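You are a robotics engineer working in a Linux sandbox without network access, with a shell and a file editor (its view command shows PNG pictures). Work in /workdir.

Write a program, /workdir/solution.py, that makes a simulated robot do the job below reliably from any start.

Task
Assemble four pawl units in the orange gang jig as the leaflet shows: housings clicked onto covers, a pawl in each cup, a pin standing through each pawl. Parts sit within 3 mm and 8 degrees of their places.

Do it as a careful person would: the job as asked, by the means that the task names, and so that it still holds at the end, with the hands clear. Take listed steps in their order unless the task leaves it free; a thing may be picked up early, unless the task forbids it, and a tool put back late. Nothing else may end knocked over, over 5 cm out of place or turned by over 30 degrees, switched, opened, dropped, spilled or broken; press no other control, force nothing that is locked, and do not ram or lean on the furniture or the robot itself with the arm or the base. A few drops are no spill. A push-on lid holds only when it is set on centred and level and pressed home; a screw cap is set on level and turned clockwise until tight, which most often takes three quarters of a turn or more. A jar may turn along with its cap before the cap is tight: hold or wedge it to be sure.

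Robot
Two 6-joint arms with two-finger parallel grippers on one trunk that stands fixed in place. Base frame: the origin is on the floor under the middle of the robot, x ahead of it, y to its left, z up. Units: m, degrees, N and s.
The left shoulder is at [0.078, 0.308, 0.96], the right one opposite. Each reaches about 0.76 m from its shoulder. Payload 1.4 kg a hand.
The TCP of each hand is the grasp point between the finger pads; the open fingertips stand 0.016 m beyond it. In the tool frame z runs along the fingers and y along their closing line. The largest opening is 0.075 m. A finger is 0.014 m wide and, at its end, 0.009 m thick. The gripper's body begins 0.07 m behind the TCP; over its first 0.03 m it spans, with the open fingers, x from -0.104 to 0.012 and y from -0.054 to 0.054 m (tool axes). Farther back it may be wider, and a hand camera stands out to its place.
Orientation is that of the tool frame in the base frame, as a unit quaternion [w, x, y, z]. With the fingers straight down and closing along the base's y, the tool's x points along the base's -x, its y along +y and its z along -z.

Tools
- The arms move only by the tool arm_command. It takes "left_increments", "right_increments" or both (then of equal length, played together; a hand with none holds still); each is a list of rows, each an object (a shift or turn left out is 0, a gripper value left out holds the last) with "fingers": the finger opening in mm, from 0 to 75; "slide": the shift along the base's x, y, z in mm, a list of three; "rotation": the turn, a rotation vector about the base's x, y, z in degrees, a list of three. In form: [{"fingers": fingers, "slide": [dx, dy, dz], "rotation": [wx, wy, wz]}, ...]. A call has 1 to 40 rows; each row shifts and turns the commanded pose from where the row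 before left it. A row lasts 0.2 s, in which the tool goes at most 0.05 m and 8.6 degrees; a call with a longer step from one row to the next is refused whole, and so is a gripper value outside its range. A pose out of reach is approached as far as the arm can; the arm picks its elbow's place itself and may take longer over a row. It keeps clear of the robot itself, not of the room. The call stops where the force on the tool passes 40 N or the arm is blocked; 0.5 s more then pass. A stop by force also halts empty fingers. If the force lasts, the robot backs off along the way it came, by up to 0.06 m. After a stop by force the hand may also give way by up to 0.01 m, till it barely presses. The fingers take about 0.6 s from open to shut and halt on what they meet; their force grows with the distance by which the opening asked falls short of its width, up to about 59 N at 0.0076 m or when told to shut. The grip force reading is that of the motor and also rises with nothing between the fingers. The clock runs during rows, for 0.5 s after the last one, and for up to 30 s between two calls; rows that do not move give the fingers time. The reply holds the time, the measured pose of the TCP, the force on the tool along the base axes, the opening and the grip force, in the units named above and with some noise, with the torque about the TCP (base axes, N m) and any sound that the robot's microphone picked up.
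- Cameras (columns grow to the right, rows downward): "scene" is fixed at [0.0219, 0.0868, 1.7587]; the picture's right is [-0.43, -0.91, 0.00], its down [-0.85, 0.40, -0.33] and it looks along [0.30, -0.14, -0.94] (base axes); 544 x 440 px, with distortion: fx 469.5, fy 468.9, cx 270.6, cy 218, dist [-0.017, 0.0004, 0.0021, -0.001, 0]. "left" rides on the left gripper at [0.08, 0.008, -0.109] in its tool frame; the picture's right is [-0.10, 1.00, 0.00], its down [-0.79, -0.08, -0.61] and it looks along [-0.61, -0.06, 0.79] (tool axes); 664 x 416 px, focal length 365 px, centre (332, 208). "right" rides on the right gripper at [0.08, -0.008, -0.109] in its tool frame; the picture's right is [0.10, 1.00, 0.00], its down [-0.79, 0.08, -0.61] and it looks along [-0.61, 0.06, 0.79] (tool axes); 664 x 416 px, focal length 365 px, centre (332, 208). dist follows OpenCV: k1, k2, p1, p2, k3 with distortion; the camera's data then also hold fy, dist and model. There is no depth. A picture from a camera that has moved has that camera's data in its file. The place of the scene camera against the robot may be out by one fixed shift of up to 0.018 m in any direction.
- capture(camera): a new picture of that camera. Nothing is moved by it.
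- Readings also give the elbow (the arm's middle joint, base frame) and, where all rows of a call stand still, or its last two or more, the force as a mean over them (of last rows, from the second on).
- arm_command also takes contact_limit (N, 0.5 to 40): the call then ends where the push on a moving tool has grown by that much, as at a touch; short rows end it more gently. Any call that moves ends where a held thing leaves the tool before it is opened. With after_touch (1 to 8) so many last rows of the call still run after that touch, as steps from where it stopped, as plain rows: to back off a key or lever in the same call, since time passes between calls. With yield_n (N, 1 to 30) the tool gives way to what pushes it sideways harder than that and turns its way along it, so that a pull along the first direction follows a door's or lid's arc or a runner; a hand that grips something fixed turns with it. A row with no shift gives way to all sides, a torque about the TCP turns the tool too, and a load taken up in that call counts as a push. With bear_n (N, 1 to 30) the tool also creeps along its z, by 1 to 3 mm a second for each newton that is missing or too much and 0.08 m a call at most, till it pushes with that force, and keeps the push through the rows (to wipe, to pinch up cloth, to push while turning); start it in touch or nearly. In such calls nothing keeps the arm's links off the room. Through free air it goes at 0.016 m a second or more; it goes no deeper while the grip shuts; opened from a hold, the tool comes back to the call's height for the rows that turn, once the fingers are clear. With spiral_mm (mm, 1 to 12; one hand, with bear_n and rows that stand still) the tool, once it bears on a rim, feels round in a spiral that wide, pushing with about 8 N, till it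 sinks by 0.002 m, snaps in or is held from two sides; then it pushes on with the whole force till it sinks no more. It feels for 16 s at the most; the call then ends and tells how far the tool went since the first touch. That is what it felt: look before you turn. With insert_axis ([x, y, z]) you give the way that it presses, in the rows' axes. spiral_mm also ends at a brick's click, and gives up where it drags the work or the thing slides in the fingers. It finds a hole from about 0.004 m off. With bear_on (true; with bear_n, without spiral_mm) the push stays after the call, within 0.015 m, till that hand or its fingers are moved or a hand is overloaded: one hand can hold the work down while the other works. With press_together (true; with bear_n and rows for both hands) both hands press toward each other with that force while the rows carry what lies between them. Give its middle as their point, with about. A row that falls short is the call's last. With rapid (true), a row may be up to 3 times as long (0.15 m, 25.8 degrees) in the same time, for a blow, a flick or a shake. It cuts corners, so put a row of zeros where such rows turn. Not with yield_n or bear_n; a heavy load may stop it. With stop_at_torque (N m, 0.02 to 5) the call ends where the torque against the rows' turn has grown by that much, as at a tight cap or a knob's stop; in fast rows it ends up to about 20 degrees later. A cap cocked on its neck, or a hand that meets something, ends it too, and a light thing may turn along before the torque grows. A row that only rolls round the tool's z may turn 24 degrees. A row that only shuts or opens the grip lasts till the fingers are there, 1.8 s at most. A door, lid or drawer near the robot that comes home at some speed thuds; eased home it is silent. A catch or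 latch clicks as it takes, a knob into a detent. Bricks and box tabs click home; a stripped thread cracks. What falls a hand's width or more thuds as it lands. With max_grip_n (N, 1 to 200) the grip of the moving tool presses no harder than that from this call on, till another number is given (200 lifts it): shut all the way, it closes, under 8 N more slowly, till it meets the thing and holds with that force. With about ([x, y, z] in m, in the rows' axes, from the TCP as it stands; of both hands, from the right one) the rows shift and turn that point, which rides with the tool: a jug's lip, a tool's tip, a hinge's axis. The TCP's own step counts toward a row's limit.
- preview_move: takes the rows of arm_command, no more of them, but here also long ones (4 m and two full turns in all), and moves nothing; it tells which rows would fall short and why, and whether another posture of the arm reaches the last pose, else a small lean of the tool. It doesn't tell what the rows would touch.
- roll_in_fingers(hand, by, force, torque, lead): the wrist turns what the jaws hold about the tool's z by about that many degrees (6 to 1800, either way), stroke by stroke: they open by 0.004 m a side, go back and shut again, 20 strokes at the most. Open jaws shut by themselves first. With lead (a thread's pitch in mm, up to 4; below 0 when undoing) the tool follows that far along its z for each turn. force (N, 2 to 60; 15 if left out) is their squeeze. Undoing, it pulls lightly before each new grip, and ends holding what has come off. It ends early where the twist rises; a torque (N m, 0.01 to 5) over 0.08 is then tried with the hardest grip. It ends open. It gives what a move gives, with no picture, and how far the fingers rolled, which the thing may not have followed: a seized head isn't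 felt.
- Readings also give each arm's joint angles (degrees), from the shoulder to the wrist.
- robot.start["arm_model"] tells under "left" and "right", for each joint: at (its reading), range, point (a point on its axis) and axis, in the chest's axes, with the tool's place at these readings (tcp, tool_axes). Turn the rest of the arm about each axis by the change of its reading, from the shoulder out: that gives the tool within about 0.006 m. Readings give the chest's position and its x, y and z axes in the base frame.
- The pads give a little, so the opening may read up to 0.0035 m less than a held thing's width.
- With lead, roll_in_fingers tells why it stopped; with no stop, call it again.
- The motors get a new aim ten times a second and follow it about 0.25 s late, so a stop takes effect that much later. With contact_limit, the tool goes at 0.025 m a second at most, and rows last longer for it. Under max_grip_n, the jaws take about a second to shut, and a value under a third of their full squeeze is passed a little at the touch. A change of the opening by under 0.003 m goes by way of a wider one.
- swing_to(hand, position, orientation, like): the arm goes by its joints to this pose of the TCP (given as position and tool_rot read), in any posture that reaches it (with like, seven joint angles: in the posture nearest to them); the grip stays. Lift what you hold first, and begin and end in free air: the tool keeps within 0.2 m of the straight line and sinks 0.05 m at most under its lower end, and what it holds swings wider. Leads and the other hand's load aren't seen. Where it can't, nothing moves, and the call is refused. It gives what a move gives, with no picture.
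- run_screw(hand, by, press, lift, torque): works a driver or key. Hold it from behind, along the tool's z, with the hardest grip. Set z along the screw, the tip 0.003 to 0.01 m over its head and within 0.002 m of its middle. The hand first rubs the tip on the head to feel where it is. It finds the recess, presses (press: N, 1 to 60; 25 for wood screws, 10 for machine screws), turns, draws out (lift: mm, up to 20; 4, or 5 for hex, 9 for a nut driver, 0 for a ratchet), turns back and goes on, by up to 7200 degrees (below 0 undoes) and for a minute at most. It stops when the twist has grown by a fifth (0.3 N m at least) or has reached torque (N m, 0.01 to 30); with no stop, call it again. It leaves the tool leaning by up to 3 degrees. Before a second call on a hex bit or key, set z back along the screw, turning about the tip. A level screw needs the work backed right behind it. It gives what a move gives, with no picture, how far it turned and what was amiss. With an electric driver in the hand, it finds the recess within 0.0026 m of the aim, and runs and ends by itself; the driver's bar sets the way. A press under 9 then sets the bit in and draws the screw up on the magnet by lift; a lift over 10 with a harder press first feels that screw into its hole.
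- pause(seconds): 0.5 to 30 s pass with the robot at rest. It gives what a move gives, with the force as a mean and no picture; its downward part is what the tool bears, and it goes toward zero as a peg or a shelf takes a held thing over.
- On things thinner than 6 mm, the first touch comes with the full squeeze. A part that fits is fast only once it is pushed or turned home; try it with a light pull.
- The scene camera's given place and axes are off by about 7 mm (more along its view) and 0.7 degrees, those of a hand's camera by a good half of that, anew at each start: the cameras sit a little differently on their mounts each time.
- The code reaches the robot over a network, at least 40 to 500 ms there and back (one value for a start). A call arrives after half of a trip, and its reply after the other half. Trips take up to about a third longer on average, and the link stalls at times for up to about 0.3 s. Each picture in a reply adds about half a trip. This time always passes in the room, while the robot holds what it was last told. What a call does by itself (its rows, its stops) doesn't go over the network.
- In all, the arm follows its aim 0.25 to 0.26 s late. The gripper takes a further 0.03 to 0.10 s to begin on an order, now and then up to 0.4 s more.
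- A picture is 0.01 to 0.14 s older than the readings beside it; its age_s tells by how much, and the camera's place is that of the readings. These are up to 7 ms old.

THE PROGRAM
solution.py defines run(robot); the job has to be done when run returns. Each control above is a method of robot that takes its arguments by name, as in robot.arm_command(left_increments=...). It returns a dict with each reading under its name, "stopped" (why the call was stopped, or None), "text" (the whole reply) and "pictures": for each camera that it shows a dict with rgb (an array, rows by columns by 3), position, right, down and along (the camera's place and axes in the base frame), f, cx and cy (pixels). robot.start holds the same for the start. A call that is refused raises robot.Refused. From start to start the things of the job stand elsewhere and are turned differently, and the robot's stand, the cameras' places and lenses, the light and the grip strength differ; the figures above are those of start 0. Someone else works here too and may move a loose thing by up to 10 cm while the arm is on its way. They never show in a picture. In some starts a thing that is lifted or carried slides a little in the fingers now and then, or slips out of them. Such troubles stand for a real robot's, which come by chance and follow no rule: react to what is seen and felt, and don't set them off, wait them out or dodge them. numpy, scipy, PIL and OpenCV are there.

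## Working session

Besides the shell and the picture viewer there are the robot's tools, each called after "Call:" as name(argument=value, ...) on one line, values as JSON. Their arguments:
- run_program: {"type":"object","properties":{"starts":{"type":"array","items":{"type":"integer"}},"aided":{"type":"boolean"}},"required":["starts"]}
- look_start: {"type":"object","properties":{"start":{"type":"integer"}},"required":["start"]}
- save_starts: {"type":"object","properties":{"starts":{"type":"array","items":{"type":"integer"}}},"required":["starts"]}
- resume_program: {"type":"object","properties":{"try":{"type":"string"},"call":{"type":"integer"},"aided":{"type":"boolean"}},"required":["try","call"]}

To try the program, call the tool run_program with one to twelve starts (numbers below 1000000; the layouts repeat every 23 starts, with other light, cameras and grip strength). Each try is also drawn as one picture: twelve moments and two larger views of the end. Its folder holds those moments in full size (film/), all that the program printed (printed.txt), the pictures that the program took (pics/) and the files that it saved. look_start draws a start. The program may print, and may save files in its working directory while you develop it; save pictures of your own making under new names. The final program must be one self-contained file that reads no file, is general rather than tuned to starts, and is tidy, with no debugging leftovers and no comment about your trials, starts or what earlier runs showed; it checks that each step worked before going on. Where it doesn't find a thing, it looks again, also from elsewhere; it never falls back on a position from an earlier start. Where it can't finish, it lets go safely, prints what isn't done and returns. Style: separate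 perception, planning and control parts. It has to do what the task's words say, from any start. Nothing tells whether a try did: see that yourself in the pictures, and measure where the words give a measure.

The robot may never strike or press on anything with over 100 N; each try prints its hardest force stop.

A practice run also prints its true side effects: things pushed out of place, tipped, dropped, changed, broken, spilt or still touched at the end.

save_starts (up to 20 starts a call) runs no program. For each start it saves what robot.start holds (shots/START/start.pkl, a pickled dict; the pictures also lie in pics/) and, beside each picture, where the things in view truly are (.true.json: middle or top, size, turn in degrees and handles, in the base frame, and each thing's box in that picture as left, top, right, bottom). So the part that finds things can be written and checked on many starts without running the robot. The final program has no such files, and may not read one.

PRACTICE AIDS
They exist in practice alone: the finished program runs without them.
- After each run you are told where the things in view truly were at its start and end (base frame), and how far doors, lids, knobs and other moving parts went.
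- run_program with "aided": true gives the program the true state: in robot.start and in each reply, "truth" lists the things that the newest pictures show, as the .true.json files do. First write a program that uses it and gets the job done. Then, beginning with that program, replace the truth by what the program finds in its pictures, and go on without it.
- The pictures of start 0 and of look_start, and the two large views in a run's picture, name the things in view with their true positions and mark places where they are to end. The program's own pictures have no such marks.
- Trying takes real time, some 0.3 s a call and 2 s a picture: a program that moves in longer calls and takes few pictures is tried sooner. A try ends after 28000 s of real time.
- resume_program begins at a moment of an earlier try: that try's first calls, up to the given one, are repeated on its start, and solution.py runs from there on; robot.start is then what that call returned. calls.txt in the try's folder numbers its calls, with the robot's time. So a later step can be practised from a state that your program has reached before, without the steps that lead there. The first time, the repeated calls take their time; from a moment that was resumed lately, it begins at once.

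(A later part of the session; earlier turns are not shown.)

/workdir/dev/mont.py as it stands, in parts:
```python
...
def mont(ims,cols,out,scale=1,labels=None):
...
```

```bash
cd /workdir && cat dev/common.py dev/base1.py dev/e4.py; cat dev/kin.py; cat dev/ba.py; cat tmp/v1.py
```

```text
import sys,pickle,os,glob
sys.path.insert(0,'/workdir/dev')
for _f in ['a_head','b_shape','d_track']:
    exec(compile(open(f'/workdir/old/{_f}.py').read(),_f,'exec'))
from mont import mont
np.set_printoptions(precision=2,suppress=True,linewidth=170)
def overlay(view,bodies,scene,scale=2,crop=None,gamma=0.8):
    im=(255*(view.rgb[:,:,::-1]/255)**gamma).astype(np.uint8)
    im=cv2.resize(im,None,fx=scale,fy=scale,interpolation=cv2.INTER_CUBIC)
    for b in bodies:
        e=Edges(view,b,scene); o,s=e.search(2.0)
        for p,oo,ss in zip(e.pixels,o,s):
            q=np.round(((p+0.5)*scale-0.5)*16).astype(int)
            cv2.circle(im,tuple(q),12,(0,255,0) if ss>0.3 and abs(oo)<0.8 else (255,0,255),-1,cv2.LINE_AA,4)
    if crop is not None:
        x0,x1,y0,y1=[int(c*scale) for c in crop]; im=im[max(0,y0):y1,max(0,x0):x1]
    return im
def crop_at(view,pt,w,h=None):
    h=h or w; c=view.project(np.array(pt)); c=np.clip(c,[w,h],view.size-[w,h]); return (c[0]-w,c[0]+w,c[1]-h,c[1]+h)
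def rectify(view,frame,z,xr,yr,res,grid=10,gamma=0.8):
    # picture: x up, y left
    xs=np.arange(xr[1],xr[0],-res); ys=np.arange(yr[1],yr[0],-res)
    X,Y=np.meshgrid(xs,ys,indexing='ij'); P=apply(frame,np.stack([X,Y,np.full_like(X,z)],-1))
    px=view.project(P).astype(np.float32)
    im=cv2.remap((255*(view.rgb[:,:,::-1]/255)**gamma).astype(np.uint8),px[...,0],px[...,1],cv2.INTER_CUBIC)
    if grid:
        o=im.copy()
        for x in np.arange(np.ceil(xr[0]/grid)*grid,xr[1],grid):
            r=int(round((xr[1]-x)/res)); cv2.line(o,(0,r),(im.shape[1],r),(0,200,0),1); cv2.putText(im,f'{x:g}',(0,r-2),0,0.4,(0,255,255),1)
        for y in np.arange(np.ceil(yr[0]/grid)*grid,yr[1],grid):
            c=int(round((yr[1]-y)/res)); cv2.line(o,(c,0),(c,im.shape[0]),(0,200,0),1); cv2.putText(im,f'{y:g}',(c+2,im.shape[0]-4),0,0.4,(0,255,255),1)
        im=cv2.addWeighted(im,0.7,o,0.3,0)
    return im
def tool(l):
    r=l['read']; s=l['side']; q=r[s+'_tool_rot']
    return pose(1000*np.array(r[s+'_position']),Rotation.from_quat([q[1],q[2],q[3],q[0]]).as_matrix())
def mount(l): return inv(tool(l))@camera_pose(l['pic'])
def triang(obs):
    A=np.zeros((3,3));b=np.zeros(3)
    for F,uv in obs:
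        d=F[:3,:3]@unit([(uv[0]-331.5)/364.9,(uv[1]-207.5)/364.9,1]); P=np.eye(3)-np.outer(d,d); A+=P; b+=P@F[:3,3]
    X=np.linalg.solve(A,b)
    r=[np.linalg.norm((lambda c:c[:2]/c[2]*364.9+(331.5,207.5))(apply(inv(F),X))-uv) for F,uv in obs]
    return X,np.array(r)
import pickle, time
def q2R(q): return Rot.from_quat([q[1],q[2],q[3],q[0]]).as_matrix()
DOWN=np.diag([-1.,1.,-1.])
def rz(d): return Rot.from_euler('z',d,degrees=True).as_matrix()
def ry(d): return Rot.from_euler('y',d,degrees=True).as_matrix()
def rx(d): return Rot.from_euler('x',d,degrees=True).as_matrix()
def ori(yaw,tilt,roll=0): return rz(yaw)@ry(-tilt)@rx(roll)@DOWN
LOG=[]
class Arm:
    def __init__(s,robot,side):
        s.r=robot; s.side=side; s.last=robot.start; s.K=Kin(robot.start,side)
        s.cp=s.p.copy(); s.cR=s.R.copy()
        pic=robot.start['pictures'][side]
        s.Rc=s.R.T@np.c_[pic['right'],pic['down'],pic['along']]; s.pc=s.R.T@(pic['position']-s.p)
    @property
    def p(s): return np.array(s.last[s.side+'_position'])
    @property
    def R(s): return q2R(s.last[s.side+'_tool_rot'])
    def cmd(s,rows,**k):
        s.last=s.r.arm_command(**{s.side+'_increments':rows},**k)
        return s.last
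    def ok(s,p,R):
        b=s.K.pt[0]; az=np.arctan2(p[1]-b[1],p[0]-b[0])*s.K.ax[0][2]
        yaw=np.arctan2(-R[1,0],-R[0,0])*s.K.ax[0][2]
        q,e=s.K.ik(np.array(p),R,np.array([az,0.7,1.3,1.1,1.57,az-yaw]))
        m=np.radians([3,3,14,4,4,4])
        return e<1e-4 and np.all(q>s.K.lim[:,0]+m) and np.all(q<s.K.lim[:,1]-m)
    def go(s,p,R=None,fingers=None,step=0.04,**k):
        R=s.cR if R is None else R
        if np.linalg.norm(s.p-s.cp)>0.008 or Rot.from_matrix(s.R@s.cR.T).magnitude()>0.04: s.cp=s.p; s.cR=s.R
        d=np.array(p)-s.cp; w=Rot.from_matrix(R@s.cR.T).as_rotvec(degrees=True)
        n=max(1,int(np.ceil(max(np.linalg.norm(d)/step,np.linalg.norm(w)/8))))
        rows=[{'slide':list(d/n*1000),'rotation':list(w/n)} for i in range(n)]+[{}]
        if fingers is not None: rows[0]['fingers']=fingers
        s.cmd(rows,**k); s.cp=np.array(p,float); s.cR=R
        e=(s.p-s.cp)*1000
        print(s.side,'cmd',np.round(s.cp,4),'err mm',np.round(e,1),'rot',np.round(Rot.from_matrix(s.R@R.T).as_rotvec(degrees=True),2),'F',s.last[s.side+'_wrist_force'],'t',s.last['time'],s.last['stopped'])
        if np.linalg.norm(e)>8: print(s.last['text'])
        return s.last
    def shot(s,tag=''):
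        r=s.r.capture(camera=s.side)
        LOG.append(dict(tag=tag,side=s.side,pic=r['pictures'][s.side],truth=r.get('truth'),read={k:v for k,v in s.last.items() if k not in('pictures','truth')})); return r
    def view(s,target,yaw,tilt,roll,dist,uv=(0,-0.2),tag='',zmin=0.80):
        R=ori(yaw,tilt,roll); d=s.Rc@np.array([uv[0],uv[1],1]); d/=np.linalg.norm(d)
        for k in range(30):
            p=np.array(target)-R@(s.pc+d*dist)
            pts=np.array([[0,.045,.016],[0,-.045,.016],[-.104,.055,-.07],[-.104,-.055,-.07],[.1,.025,-.1],[.1,-.025,-.1]])@R.T+p
            if pts[:,2].min()>zmin: break
            dist+=0.005
        if not s.ok(p,R) or pts[:,0].min()<0.2 or np.any((pts[:,0]>0.6+(pts[:,2]-0.74)*0.5)&(np.abs(pts[:,1]+0.06)<0.25)):
            print('skip',tag,yaw,tilt,roll,dist); return
        if np.linalg.norm(p-s.cp)>0.05 or Rot.from_matrix(R@s.cR.T).magnitude()>0.3:
            mid=(p+s.cp)/2; mid[2]=max(mid[2],0.84)
            s.go(mid,Rot.from_rotvec(Rot.from_matrix(R@s.cR.T).as_rotvec()/2).as_matrix()@s.cR)
        s.go(p,R); s.shot(tag)
def save():
    pickle.dump(LOG,open('log.pkl','wb'))
def run(robot):
    A=Arm(robot,'left'); K=A.K; rng=np.random.default_rng(0); out=[]
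    A.go([0.36,0.3,0.93],DOWN)
    def qnow(): return K.ik(A.p,A.R,np.radians(np.array(A.last['left_joint angles'])[K.idx]))[0]
    def play(qs,**k):
        rows=[]
        for q in qs:
            p,R,*_=K.fk(q); rows.append({'slide':list((p-A.cp)*1000),'rotation':list(Rot.from_matrix(R@A.cR.T).as_rotvec(degrees=True))}); A.cp=p; A.cR=R
        A.cmd(rows,**k)
    for P,R in (([0.36,0.08,0.85],DOWN),([0.5,0.0,0.85],ori(-30,25))):
        A.go(P,R); q0=K.ik(np.array(P),R,qnow())[0]; J=K.fk(q0)[2]
        up=np.linalg.solve(J,[0,0,0.001,0,0,0]); sg=np.where(np.abs(up)>1e-4,np.sign(up),1); print('up',np.degrees(up).round(3))
        for name,prof in (('slow',[1,1,.75,.5,.25,0,0]),('fast',[1,1,0,0]),('dither',[1,-.8,.6,-.45,.35,-.25,.15,-.1,0,0])):
            E=[]
            for t in range(6):
                q=q0+np.linalg.solve(J,np.r_[rng.normal(size=3)*0.001,0,0,0])
                play([q+sg*np.radians(1.2)*a for a in prof]); E.append(np.r_[(A.p-A.cp)*1000,np.degrees(qnow()-q)*sg])
                if t>=4:
                    e=(A.p-A.cp)*1000
                    D=[]
                    for k in range(2):
                        play([K.ik(A.cp-(0,0,0.002*j),A.cR,q)[0] for j in (1,2,2)]); D.append((A.p-A.cp)*1000-e)
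                    print('   descent drift',np.round(D,1).tolist())
            E=np.array(E); print(name,'mean',E.mean(0).round(2),'sd',E.std(0).round(2)); out.append(E)
    print(A.last['time'])
import numpy as np
from scipy.spatial.transform import Rotation as Rot
def expR(w):
    t=np.linalg.norm(w)
    if t<1e-12: return np.eye(3)
    k=w/t; K=np.array([[0,-k[2],k[1]],[k[2],0,-k[0]],[-k[1],k[0],0]])
    return np.eye(3)+np.sin(t)*K+(1-np.cos(t))*K@K
class Kin:
    def __init__(s,start,side):
        m=start['arm_model'][side]; s.idx=[i for i,a in enumerate(m['axis']) if np.linalg.norm(a)>0.5]
        C=np.array(start['chest axes']).T; c=np.array(start['chest position'])
        s.at=np.radians(np.array(m['at'])[s.idx]); s.lim=np.radians(np.array(m['range'])[s.idx])
        s.pt=np.array(m['point'])[s.idx]@C.T+c; s.ax=np.array(m['axis'])[s.idx]@C.T; s.ax/=np.linalg.norm(s.ax,axis=1)[:,None]
        s.p0=C@np.array(m['tcp'])+c; s.R0=C@np.array(m['tool_axes']).T
        u,_,v=np.linalg.svd(s.R0); s.R0=u@v
    def fk(s,q):
        R=np.eye(3); t=np.zeros(3); A=[];P=[]
        for i in range(6):
            A.append(R@s.ax[i]); P.append(R@s.pt[i]+t)
            E=expR(s.ax[i]*(q[i]-s.at[i])); t=t+R@(s.pt[i]-E@s.pt[i]); R=R@E
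        p=R@s.p0+t; A=np.array(A);P=np.array(P)
        J=np.vstack([np.cross(A,p-P).T,A.T])
        return p,R@s.R0,J,P,A
    def ik(s,p,R,q=None):
        q=s.at.copy() if q is None else q.copy()
        for it in range(100):
            p1,R1,J,_,_=s.fk(q); e=np.r_[p-p1,Rot.from_matrix(R@R1.T).as_rotvec()]
            if np.linalg.norm(e)<1e-5: break
            d=J.T@np.linalg.solve(J@J.T+1e-5*np.eye(6),e); q+=d*min(1,0.3/np.abs(d).max())
        return q,np.linalg.norm(e)
import json
class Lite(Shape):
    def _fill_voxels(self): pass
class Model:
    def __init__(s,name,fn,params,voxel,spacing,dark=False,fixed=(),sig=2.0):
        s.name,s.fn,s.p,s.voxel,s.spacing,s.dark,s.sig=name,fn,dict(params),voxel,spacing,dark,sig
        f=f'/workdir/dev/par_{name}.json'
        if os.path.exists(f): s.p.update({k:v for k,v in json.load(open(f)).items() if k in s.p and k not in fixed})
        s.free=[k for k in s.p if k not in fixed]; s.c={}; s.d={}
    def shape(s,arg=None):
        if arg not in s.c: s.c[arg]=Shape(s.fn(s.p,arg),s.voxel,s.spacing,s.dark)
        return s.c[arg]
    def deriv(s,arg=None):
        if arg not in s.d:
            P=s.shape(arg).points; D=[]
            for k in s.free:
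                for h in(1e-4,-1e-4):
                    q=dict(s.p); q[k]+=h; Q=Lite(s.fn(q,arg),s.voxel,s.spacing).points
                    if Q.shape==P.shape and np.abs(Q-P).max()<0.01: break
                D.append((Q-P)/h if Q.shape==P.shape else 0*P)
            s.d[arg]=np.array(D).reshape(len(s.free),len(P),3)
        return s.d[arg]
    def save(s): json.dump({k:round(float(v),3) for k,v in s.p.items()},open(f'/workdir/dev/par_{s.name}.json','w'))
def mk(name,model,frame,cov,carried=False):
    b=Body(name,None,frame,cov,carried); b.model=model; b.prior=frame.copy(); return b
def scene_of(v):
    for b in v.bodies: b.shape=b.model.shape(v.width if b.model.name=='hand' else None)
    return v.bodies
def ba(views,models,reaches,verbose=True):
    nodes=list(views)
    for v in views:
        for b in v.bodies:
            if not any(b is n for n in nodes): nodes.append(b)
    off={id(n):6*i for i,n in enumerate(nodes)}; N=6*len(nodes)
    for m in models: off[id(m)]=N; N+=len(m.free)
    for reach in reaches:
        blocks=[]
        for v in views:
            sc=scene_of(v)
            for b in sc:
                if getattr(b,'skip',False): continue
                e=Edges(v,b,sc)
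                if len(e.index)<3: continue
                o,s=e.search(reach); J=[e.by_camera,e.by_body]; idx=list(range(off[id(v)],off[id(v)]+6))+list(range(off[id(b)],off[id(b)]+6))
                if b.model in models:
                    D=b.model.deriv(v.width if b.model.name=='hand' else None)
                    J.append(np.einsum('knc,nc->nk',D[:,e.index],e.by_point)); idx+=list(range(off[id(b.model)],off[id(b.model)]+len(b.model.free)))
                blocks.append((np.hstack(J),np.array(idx),o,s*e.extent/3,b))
        H0=np.zeros((N,N)); g0=np.zeros(N)
        for n in nodes:
            i=off[id(n)]; W=np.linalg.inv(n.cov+spread(1e-3,1e-4)); H0[i:i+6,i:i+6]=W; g0[i:i+6]=-W@to_twist(inv(n.prior)@n.pose)
        for m in models:
            i=off[id(m)]; k=len(m.free); H0[i:i+k,i:i+k]=np.eye(k)/m.sig**2*4
        x=np.zeros(N)
        for sc in reach*np.array([0.6,0.4,0.3,0.25]):
            H=H0.copy(); g=g0.copy()
            for J,idx,o,w,b in blocks:
                r=w/(1+((o-J@x[idx])/sc)**2)**2/max(0.5,reach/4)**2
                H[np.ix_(idx,idx)]+=J.T@(J*r[:,None]); g[idx]+=J.T@(r*o)
            x=np.linalg.solve(H,g)
        for n in nodes: n.pose=n.pose@from_twist(x[off[id(n)]:off[id(n)]+6])
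        for m in models:
            for j,k in enumerate(m.free): m.p[k]+=x[off[id(m)]+j]
            m.c={}; m.d={}
        if verbose:
            st={}
            for J,idx,o,w,b in blocks: st.setdefault(b.model.name,[]).append((np.abs(o-J@x[idx])[w>0.05]))
            print(reach,{k:(len(np.concatenate(a)),round(float(np.median(np.concatenate(a))),2)) for k,a in st.items()},flush=True)
    C=np.sqrt(np.diag(np.linalg.inv(H)))
    for m in models: print(m.name,' '.join(f'{k}={m.p[k]:.2f}'+('?' if C[off[id(m)]+j]>0.2 else '') for j,k in enumerate(m.free)))
def mkview(l,cov=spread(12,3)):
    v=View(l['pic'],cov=cov.copy()); v.prior=v.pose.copy(); v.width=round(l['read'][l['side']+'_width']*1000,1); v.l=l; v.bodies=[]; return v
def fit_hand(v,b):
    c=b.cov.copy(); b.shape=b.model.shape(v.width)
    e=Edges(v,b,[b]); best=(-1,)
    img=cv2.GaussianBlur(v.cue('dark'),(0,0),2)
    for dz in(-8,-4,0,4,8):
        b.pose=pose((0,0,dz))@b.prior; e.update()
        for du in range(-36,37,3):
            g=e.pixels[None]+np.array([[du,dv] for dv in range(-36,37,3)])[:,None]*(140/(apply(b.pose,b.shape.points[e.index])[:,2:]))
            sc=(np.clip(sample(img,g-3*e.normals)-sample(img,g+3*e.normals),-25,25)*e.extent).sum(1)/e.extent.sum()
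            if sc.max()>best[0]: best=(sc.max(),du,range(-36,37,3)[sc.argmax()],dz)
    b.pose=pose((best[1]*140/365,best[2]*140/365,best[3]))@b.prior
    r=fit(v,[b],[b]); b.cov=c
import time,pickle
for f in('a_head','b_shape','c_models'): exec(open(f'/workdir/src/{f}.py').read())
for k in 'hand jig strip rack leaflet cover housing pawl pin'.split():
    t=time.time(); s=shape_of(k); print(k,len(s.points),len(s.skin),s.field.shape,round(time.time()-t,2))
st=pickle.load(open('shots/3/start.pkl','rb'))
for side in('left','right'):
    c=Chain(st,side); rng=np.random.default_rng(0); q=c.home+rng.normal(size=(2000,6))*0.4
    T=c.forward(q); t=time.time(); q2=c.inverse(T); print(time.time()-t,np.nanpercentile(np.abs(q2-q).max(1),[50,90,99])/DEG, np.abs(c.posture(T[0])-q[0]).max()/DEG,c.loads(c.home))
```

View /workdir/start0/pics/000_scene.png

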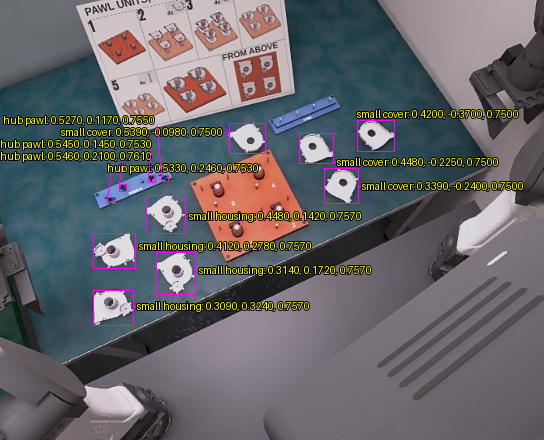

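View /workdir/start0/pics/000_left.png

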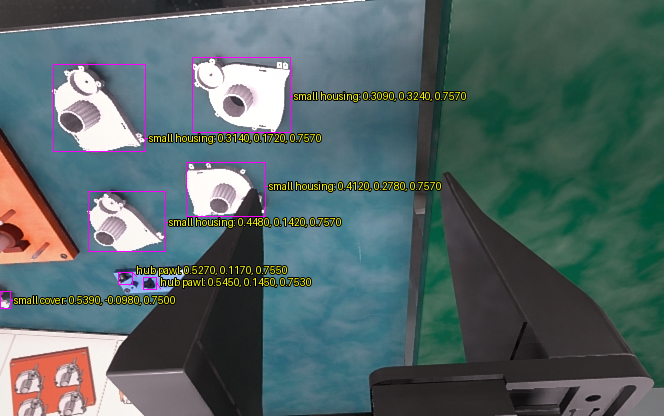

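```bash
cd /workdir && cat shots/0/pics/000_scene.true.json | head -c 3000; ls shots/0/pics runs/*; cat dev/mont.py; cat tmp/u3.py tmp/u4.py
```

```text
{"time_s": 0.0, "things": [{"name": "small cover", "centre": [0.42, -0.37, 0.75], "size": [0.073, 0.068, 0.019], "yaw": -161.0, "tilt": 0, "foot_top_z": [0.74, 0.759], "box": [357, 120, 394, 151]}, {"name": "hub pawl", "centre": [0.533, 0.246, 0.753], "size": [0.016, 0.015, 0.01], "yaw": -87.0, "tilt": 0, "foot_top_z": [0.748, 0.758], "box": [107, 197, 115, 203]}, {"name": "small cover", "centre": [0.339, -0.24, 0.75], "size": [0.073, 0.068, 0.019], "yaw": 128.0, "tilt": 0, "foot_top_z": [0.74, 0.759], "box": [324, 168, 358, 203]}, {"name": "hub pawl", "centre": [0.546, 0.21, 0.761], "size": [0.016, 0.015, 0.01], "yaw": -50.0, "tilt": 0, "foot_top_z": [0.756, 0.766], "box": [119, 184, 126, 191]}, {"name": "small cover", "centre": [0.448, -0.225, 0.75], "size": [0.073, 0.068, 0.019], "yaw": 179.0, "tilt": 0, "foot_top_z": [0.74, 0.759], "box": [299, 133, 333, 163]}, {"name": "hub pawl", "centre": [0.545, 0.145, 0.753], "size": [0.016, 0.015, 0.01], "yaw": 13.0, "tilt": 108, "foot_top_z": [0.742, 0.763], "box": [148, 175, 155, 182]}, {"name": "small cover", "centre": [0.539, -0.098, 0.75], "size": [0.073, 0.068, 0.019], "yaw": 11.0, "tilt": 0, "foot_top_z": [0.74, 0.759], "box": [229, 123, 265, 153]}, {"name": "hub pawl", "centre": [0.527, 0.117, 0.755], "size": [0.016, 0.015, 0.01], "yaw": -167.0, "tilt": 108, "foot_top_z": [0.746, 0.764], "box": [161, 175, 168, 181]}, {"name": "small housing", "centre": [0.314, 0.172, 0.757], "size": [0.084, 0.068, 0.034], "yaw": 9.0, "tilt": 0, "foot_top_z": [0.74, 0.774], "box": [156, 252, 195, 294]}, {"name": "small housing", "centre": [0.309, 0.324, 0.757], "size": [0.084, 0.068, 0.034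], "yaw": 79.0, "tilt": 0, "foot_top_z": [0.74, 0.774], "box": [93, 290, 133, 325]}, {"name": "small housing", "centre": [0.448, 0.142, 0.757], "size": [0.084, 0.068, 0.034], "yaw": 19.0, "tilt": 0, "foot_top_z": [0.74, 0.774], "box": [146, 195, 185, 233]}, {"name": "small housing", "centre": [0.412, 0.278, 0.757], "size": [0.084, 0.068, 0.034], "yaw": -90.0, "tilt": 0, "foot_top_z": [0.74, 0.774], "box": [93, 233, 135, 268]}]}runs/002_start1:
pics

runs/004_start0:
calls.txt
film
film.png
log.pkl
pics
printed.txt
solution.py

runs/005_start0:
calls.txt
film
film.png
log.pkl
pics
printed.txt
solution.py

runs/006_start11:
calls.txt
film
film.png
log.pkl
pics
printed.txt
solution.py

runs/007_start0:
calls.txt
film
film.png
pics
printed.txt
solution.py

runs/007_start11:
calls.txt
film
film.png
pics
printed.txt
solution.py

runs/007_start5:
calls.txt
film
film.png
pics
printed.txt
solution.py

shots/0/pics:
000_left.json
000_left.png
000_left.true.json
000_right.json
000_right.png
000_right.true.json
000_scene.json
000_scene.png
000_scene.true.json
import sys,cv2,numpy as np
def mont(ims,cols,out,scale=1,labels=None):
    h=max(i.shape[0] for i in ims); w=max(i.shape[1] for i in ims)
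    L=[]
    for k,i in enumerate(ims):
        if i.ndim==2: i=cv2.cvtColor(i,cv2.COLOR_GRAY2BGR)
        c=np.zeros((h,w,3),np.uint8); c[:i.shape[0],:i.shape[1]]=i
        if scale!=1: c=cv2.resize(c,None,fx=scale,fy=scale,interpolation=cv2.INTER_CUBIC if scale>1 else cv2.INTER_AREA)
        if labels: cv2.putText(c,str(labels[k]),(4,16),0,0.5,(0,255,255),1)
        L.append(c)
    while len(L)%cols: L.append(np.zeros_like(L[0]))
    cv2.imwrite(out,np.vstack([np.hstack(L[i:i+cols]) for i in range(0,len(L),cols)]))
if __name__=='__main__':
    cols=int(sys.argv[1]); sc=float(sys.argv[2]); fs=sys.argv[3:]
    mont([cv2.imread(f) for f in fs],cols,'tmp/m.png',sc,[f.split('/')[-1] for f in fs])
exec(open('/workdir/dev/common.py').read())
outs=pickle.load(open('tmp/leaf.pkl','rb'))
# hub centres (montage px /0.45)
hub=[[(203,245),(659,238),(210,713),(659,727)],[(1116-900,214),(1565-900,183),(1116-900,689),(1566-900,678)]]
res=0.1
tiles=[]
for o,h in zip(outs,hub):
    src=np.float32(h)/0.45
    dst=np.float32([(500,500),(1500,500),(500,1540),(1500,1540)])
    w=cv2.warpPerspective(o,cv2.getPerspectiveTransform(src,dst),(2100,2100),flags=cv2.INTER_CUBIC)
    for d in dst.astype(int): tiles.append(w[d[1]-500:d[1]+500,d[0]-450:d[0]+450].copy())
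ref=tiles[6]
acc=[]
for t in tiles:
    a=cv2.cvtColor(ref,cv2.COLOR_BGR2GRAY)[620:930,160:460]; b=cv2.cvtColor(t,cv2.COLOR_BGR2GRAY)[620:930,160:460]
    W=np.eye(2,3,dtype=np.float32)
    cc,W=cv2.findTransformECC(a,b,W,cv2.MOTION_AFFINE,(3,100,1e-6),None,5)
    z=cv2.warpAffine(t[620:930,160:460],W,(300,310),flags=cv2.INTER_CUBIC|cv2.WARP_INVERSE_MAP); acc.append(z/z[60:250,60:240].mean()); print(cc,W.ravel())
m=np.mean(acc,0); m=m+1.5*(m-cv2.GaussianBlur(m,(0,0),8))
full=np.mean([t/t.mean() for t in (tiles[0],tiles[1],tiles[2],tiles[3],tiles[4],tiles[6],tiles[7])],0)
mont([np.clip(cv2.resize(m,None,fx=3,fy=3,interpolation=cv2.INTER_CUBIC)*130,0,255).astype(np.uint8),np.clip(full*130,0,255).astype(np.uint8)],2,'tmp/a.png')
L=pickle.load(open('dev/data1.pkl','rb'))
mont([(255*(L[i]['pic']['rgb'][:,:,::-1]/255)**0.6).astype(np.uint8) for i in range(30,37)],3,'tmp/b.png',1,labels=list(range(30,37)))
exec(open('dev/common.py').read()); exec(open('dev/ba.py').read()); exec(open('dev/models.py').read())
from kin import Kin
L=pickle.load(open('dev/data1.pkl','rb')); P=pickle.load(open('tmp/poses1.pkl','rb')); st=pickle.load(open('shots/0/start.pkl','rb'))
K={s:Kin(st,s) for s in('left','right')}
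def feats(l):
    k=K[l['side']]; q=np.radians(np.array(l['read'][l['side']+'_joint angles'])[k.idx]); p,R,J,Pt,A=k.fk(q); Pt=Pt*1000; p=p*1000
    C=camera_pose(l['pic']); S=np.vstack([np.cross(Pt,A).T,A.T]); B=adjoint(inv(C))@S
    coms=[(1,(Pt[1]+Pt[2])/2,1.2),(2,(Pt[2]+Pt[3])/2,1.0),(3,Pt[4],0.45),(4,Pt[5],0.4),(5,p+R@np.array([-40,0,-90]),0.7)]
    tau=np.array([sum(np.cross(c-Pt[j],[0,0,-9.81*m])@A[j] for i,c,m in coms if i>=j)/1000 for j in range(6)])
    a=int(l['side']=='right'); A=np.zeros((6,6+2*18)); o=6+18*a; A[:,o:o+6]=B; A[:,o+6:o+12]=np.eye(6); A[:,o+12:o+18]=B*tau
    return C,A
rows=[];res=[]
for i,T in P.items():
    C,A=feats(L[i]); r=to_twist(inv(C)@T); A[:,:6]=adjoint(inv(C)@flat_pose(395,-40,740)); rows.append(A);res.append(r)
W=np.r_[[1/1.0]*3,[1/(0.3*DEG)]*3]
A=np.vstack([a*W[:,None] for a in rows]); r=np.concatenate([x*W for x in res])
sig=np.r_[20,20,3,1e-5,1e-5,0.1*DEG,np.tile(np.r_[[2*DEG]*6,4,4,4,[0.4*DEG]*3,[0.5*DEG]*6],2)]
x=np.linalg.solve(A.T@A+np.diag(1/sig**2),A.T@r); print(x[:3])
out={}
for i,l in enumerate(L):
    C,A=feats(l); out[i]=C@from_twist(A@x)
pickle.dump(out,open('tmp/cal1.pkl','wb'))
for i in (14,24,30,47,60):
    print(i,[(t['name'],t.get('middle'),t.get('turn')) if 'name' in t else t for t in L[i]['truth']][:30])
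mont([(255*(L[i]['pic']['rgb'][:,:,::-1]/255)**1.3).astype(np.uint8)[0:260,150:520] for i in range(14,30)],4,'tmp/a.png',1.3,labels=list(range(14,30)))
mont([(255*(L[i]['pic']['rgb'][:,:,::-1]/255)**1.3).astype(np.uint8)[0:260,150:520] for i in range(47,63)],4,'tmp/b.png',1.3,labels=list(range(47,63)))
```

```bash
cd /workdir && cat > tmp/w1.py <<'E'
import pickle,sys,cv2,numpy as np
sys.path.insert(0,'dev')
from mont import mont
L=pickle.load(open('dev/data1.pkl','rb'))
mont([L[i]['pic']['rgb'][:,:,::-1] for i in (3,18,32,50,61,65)],2,'tmp/a.png',1.2,labels=[3,18,32,50,61,65])
E
python3 tmp/w1.py
```

```text
(no output)
```

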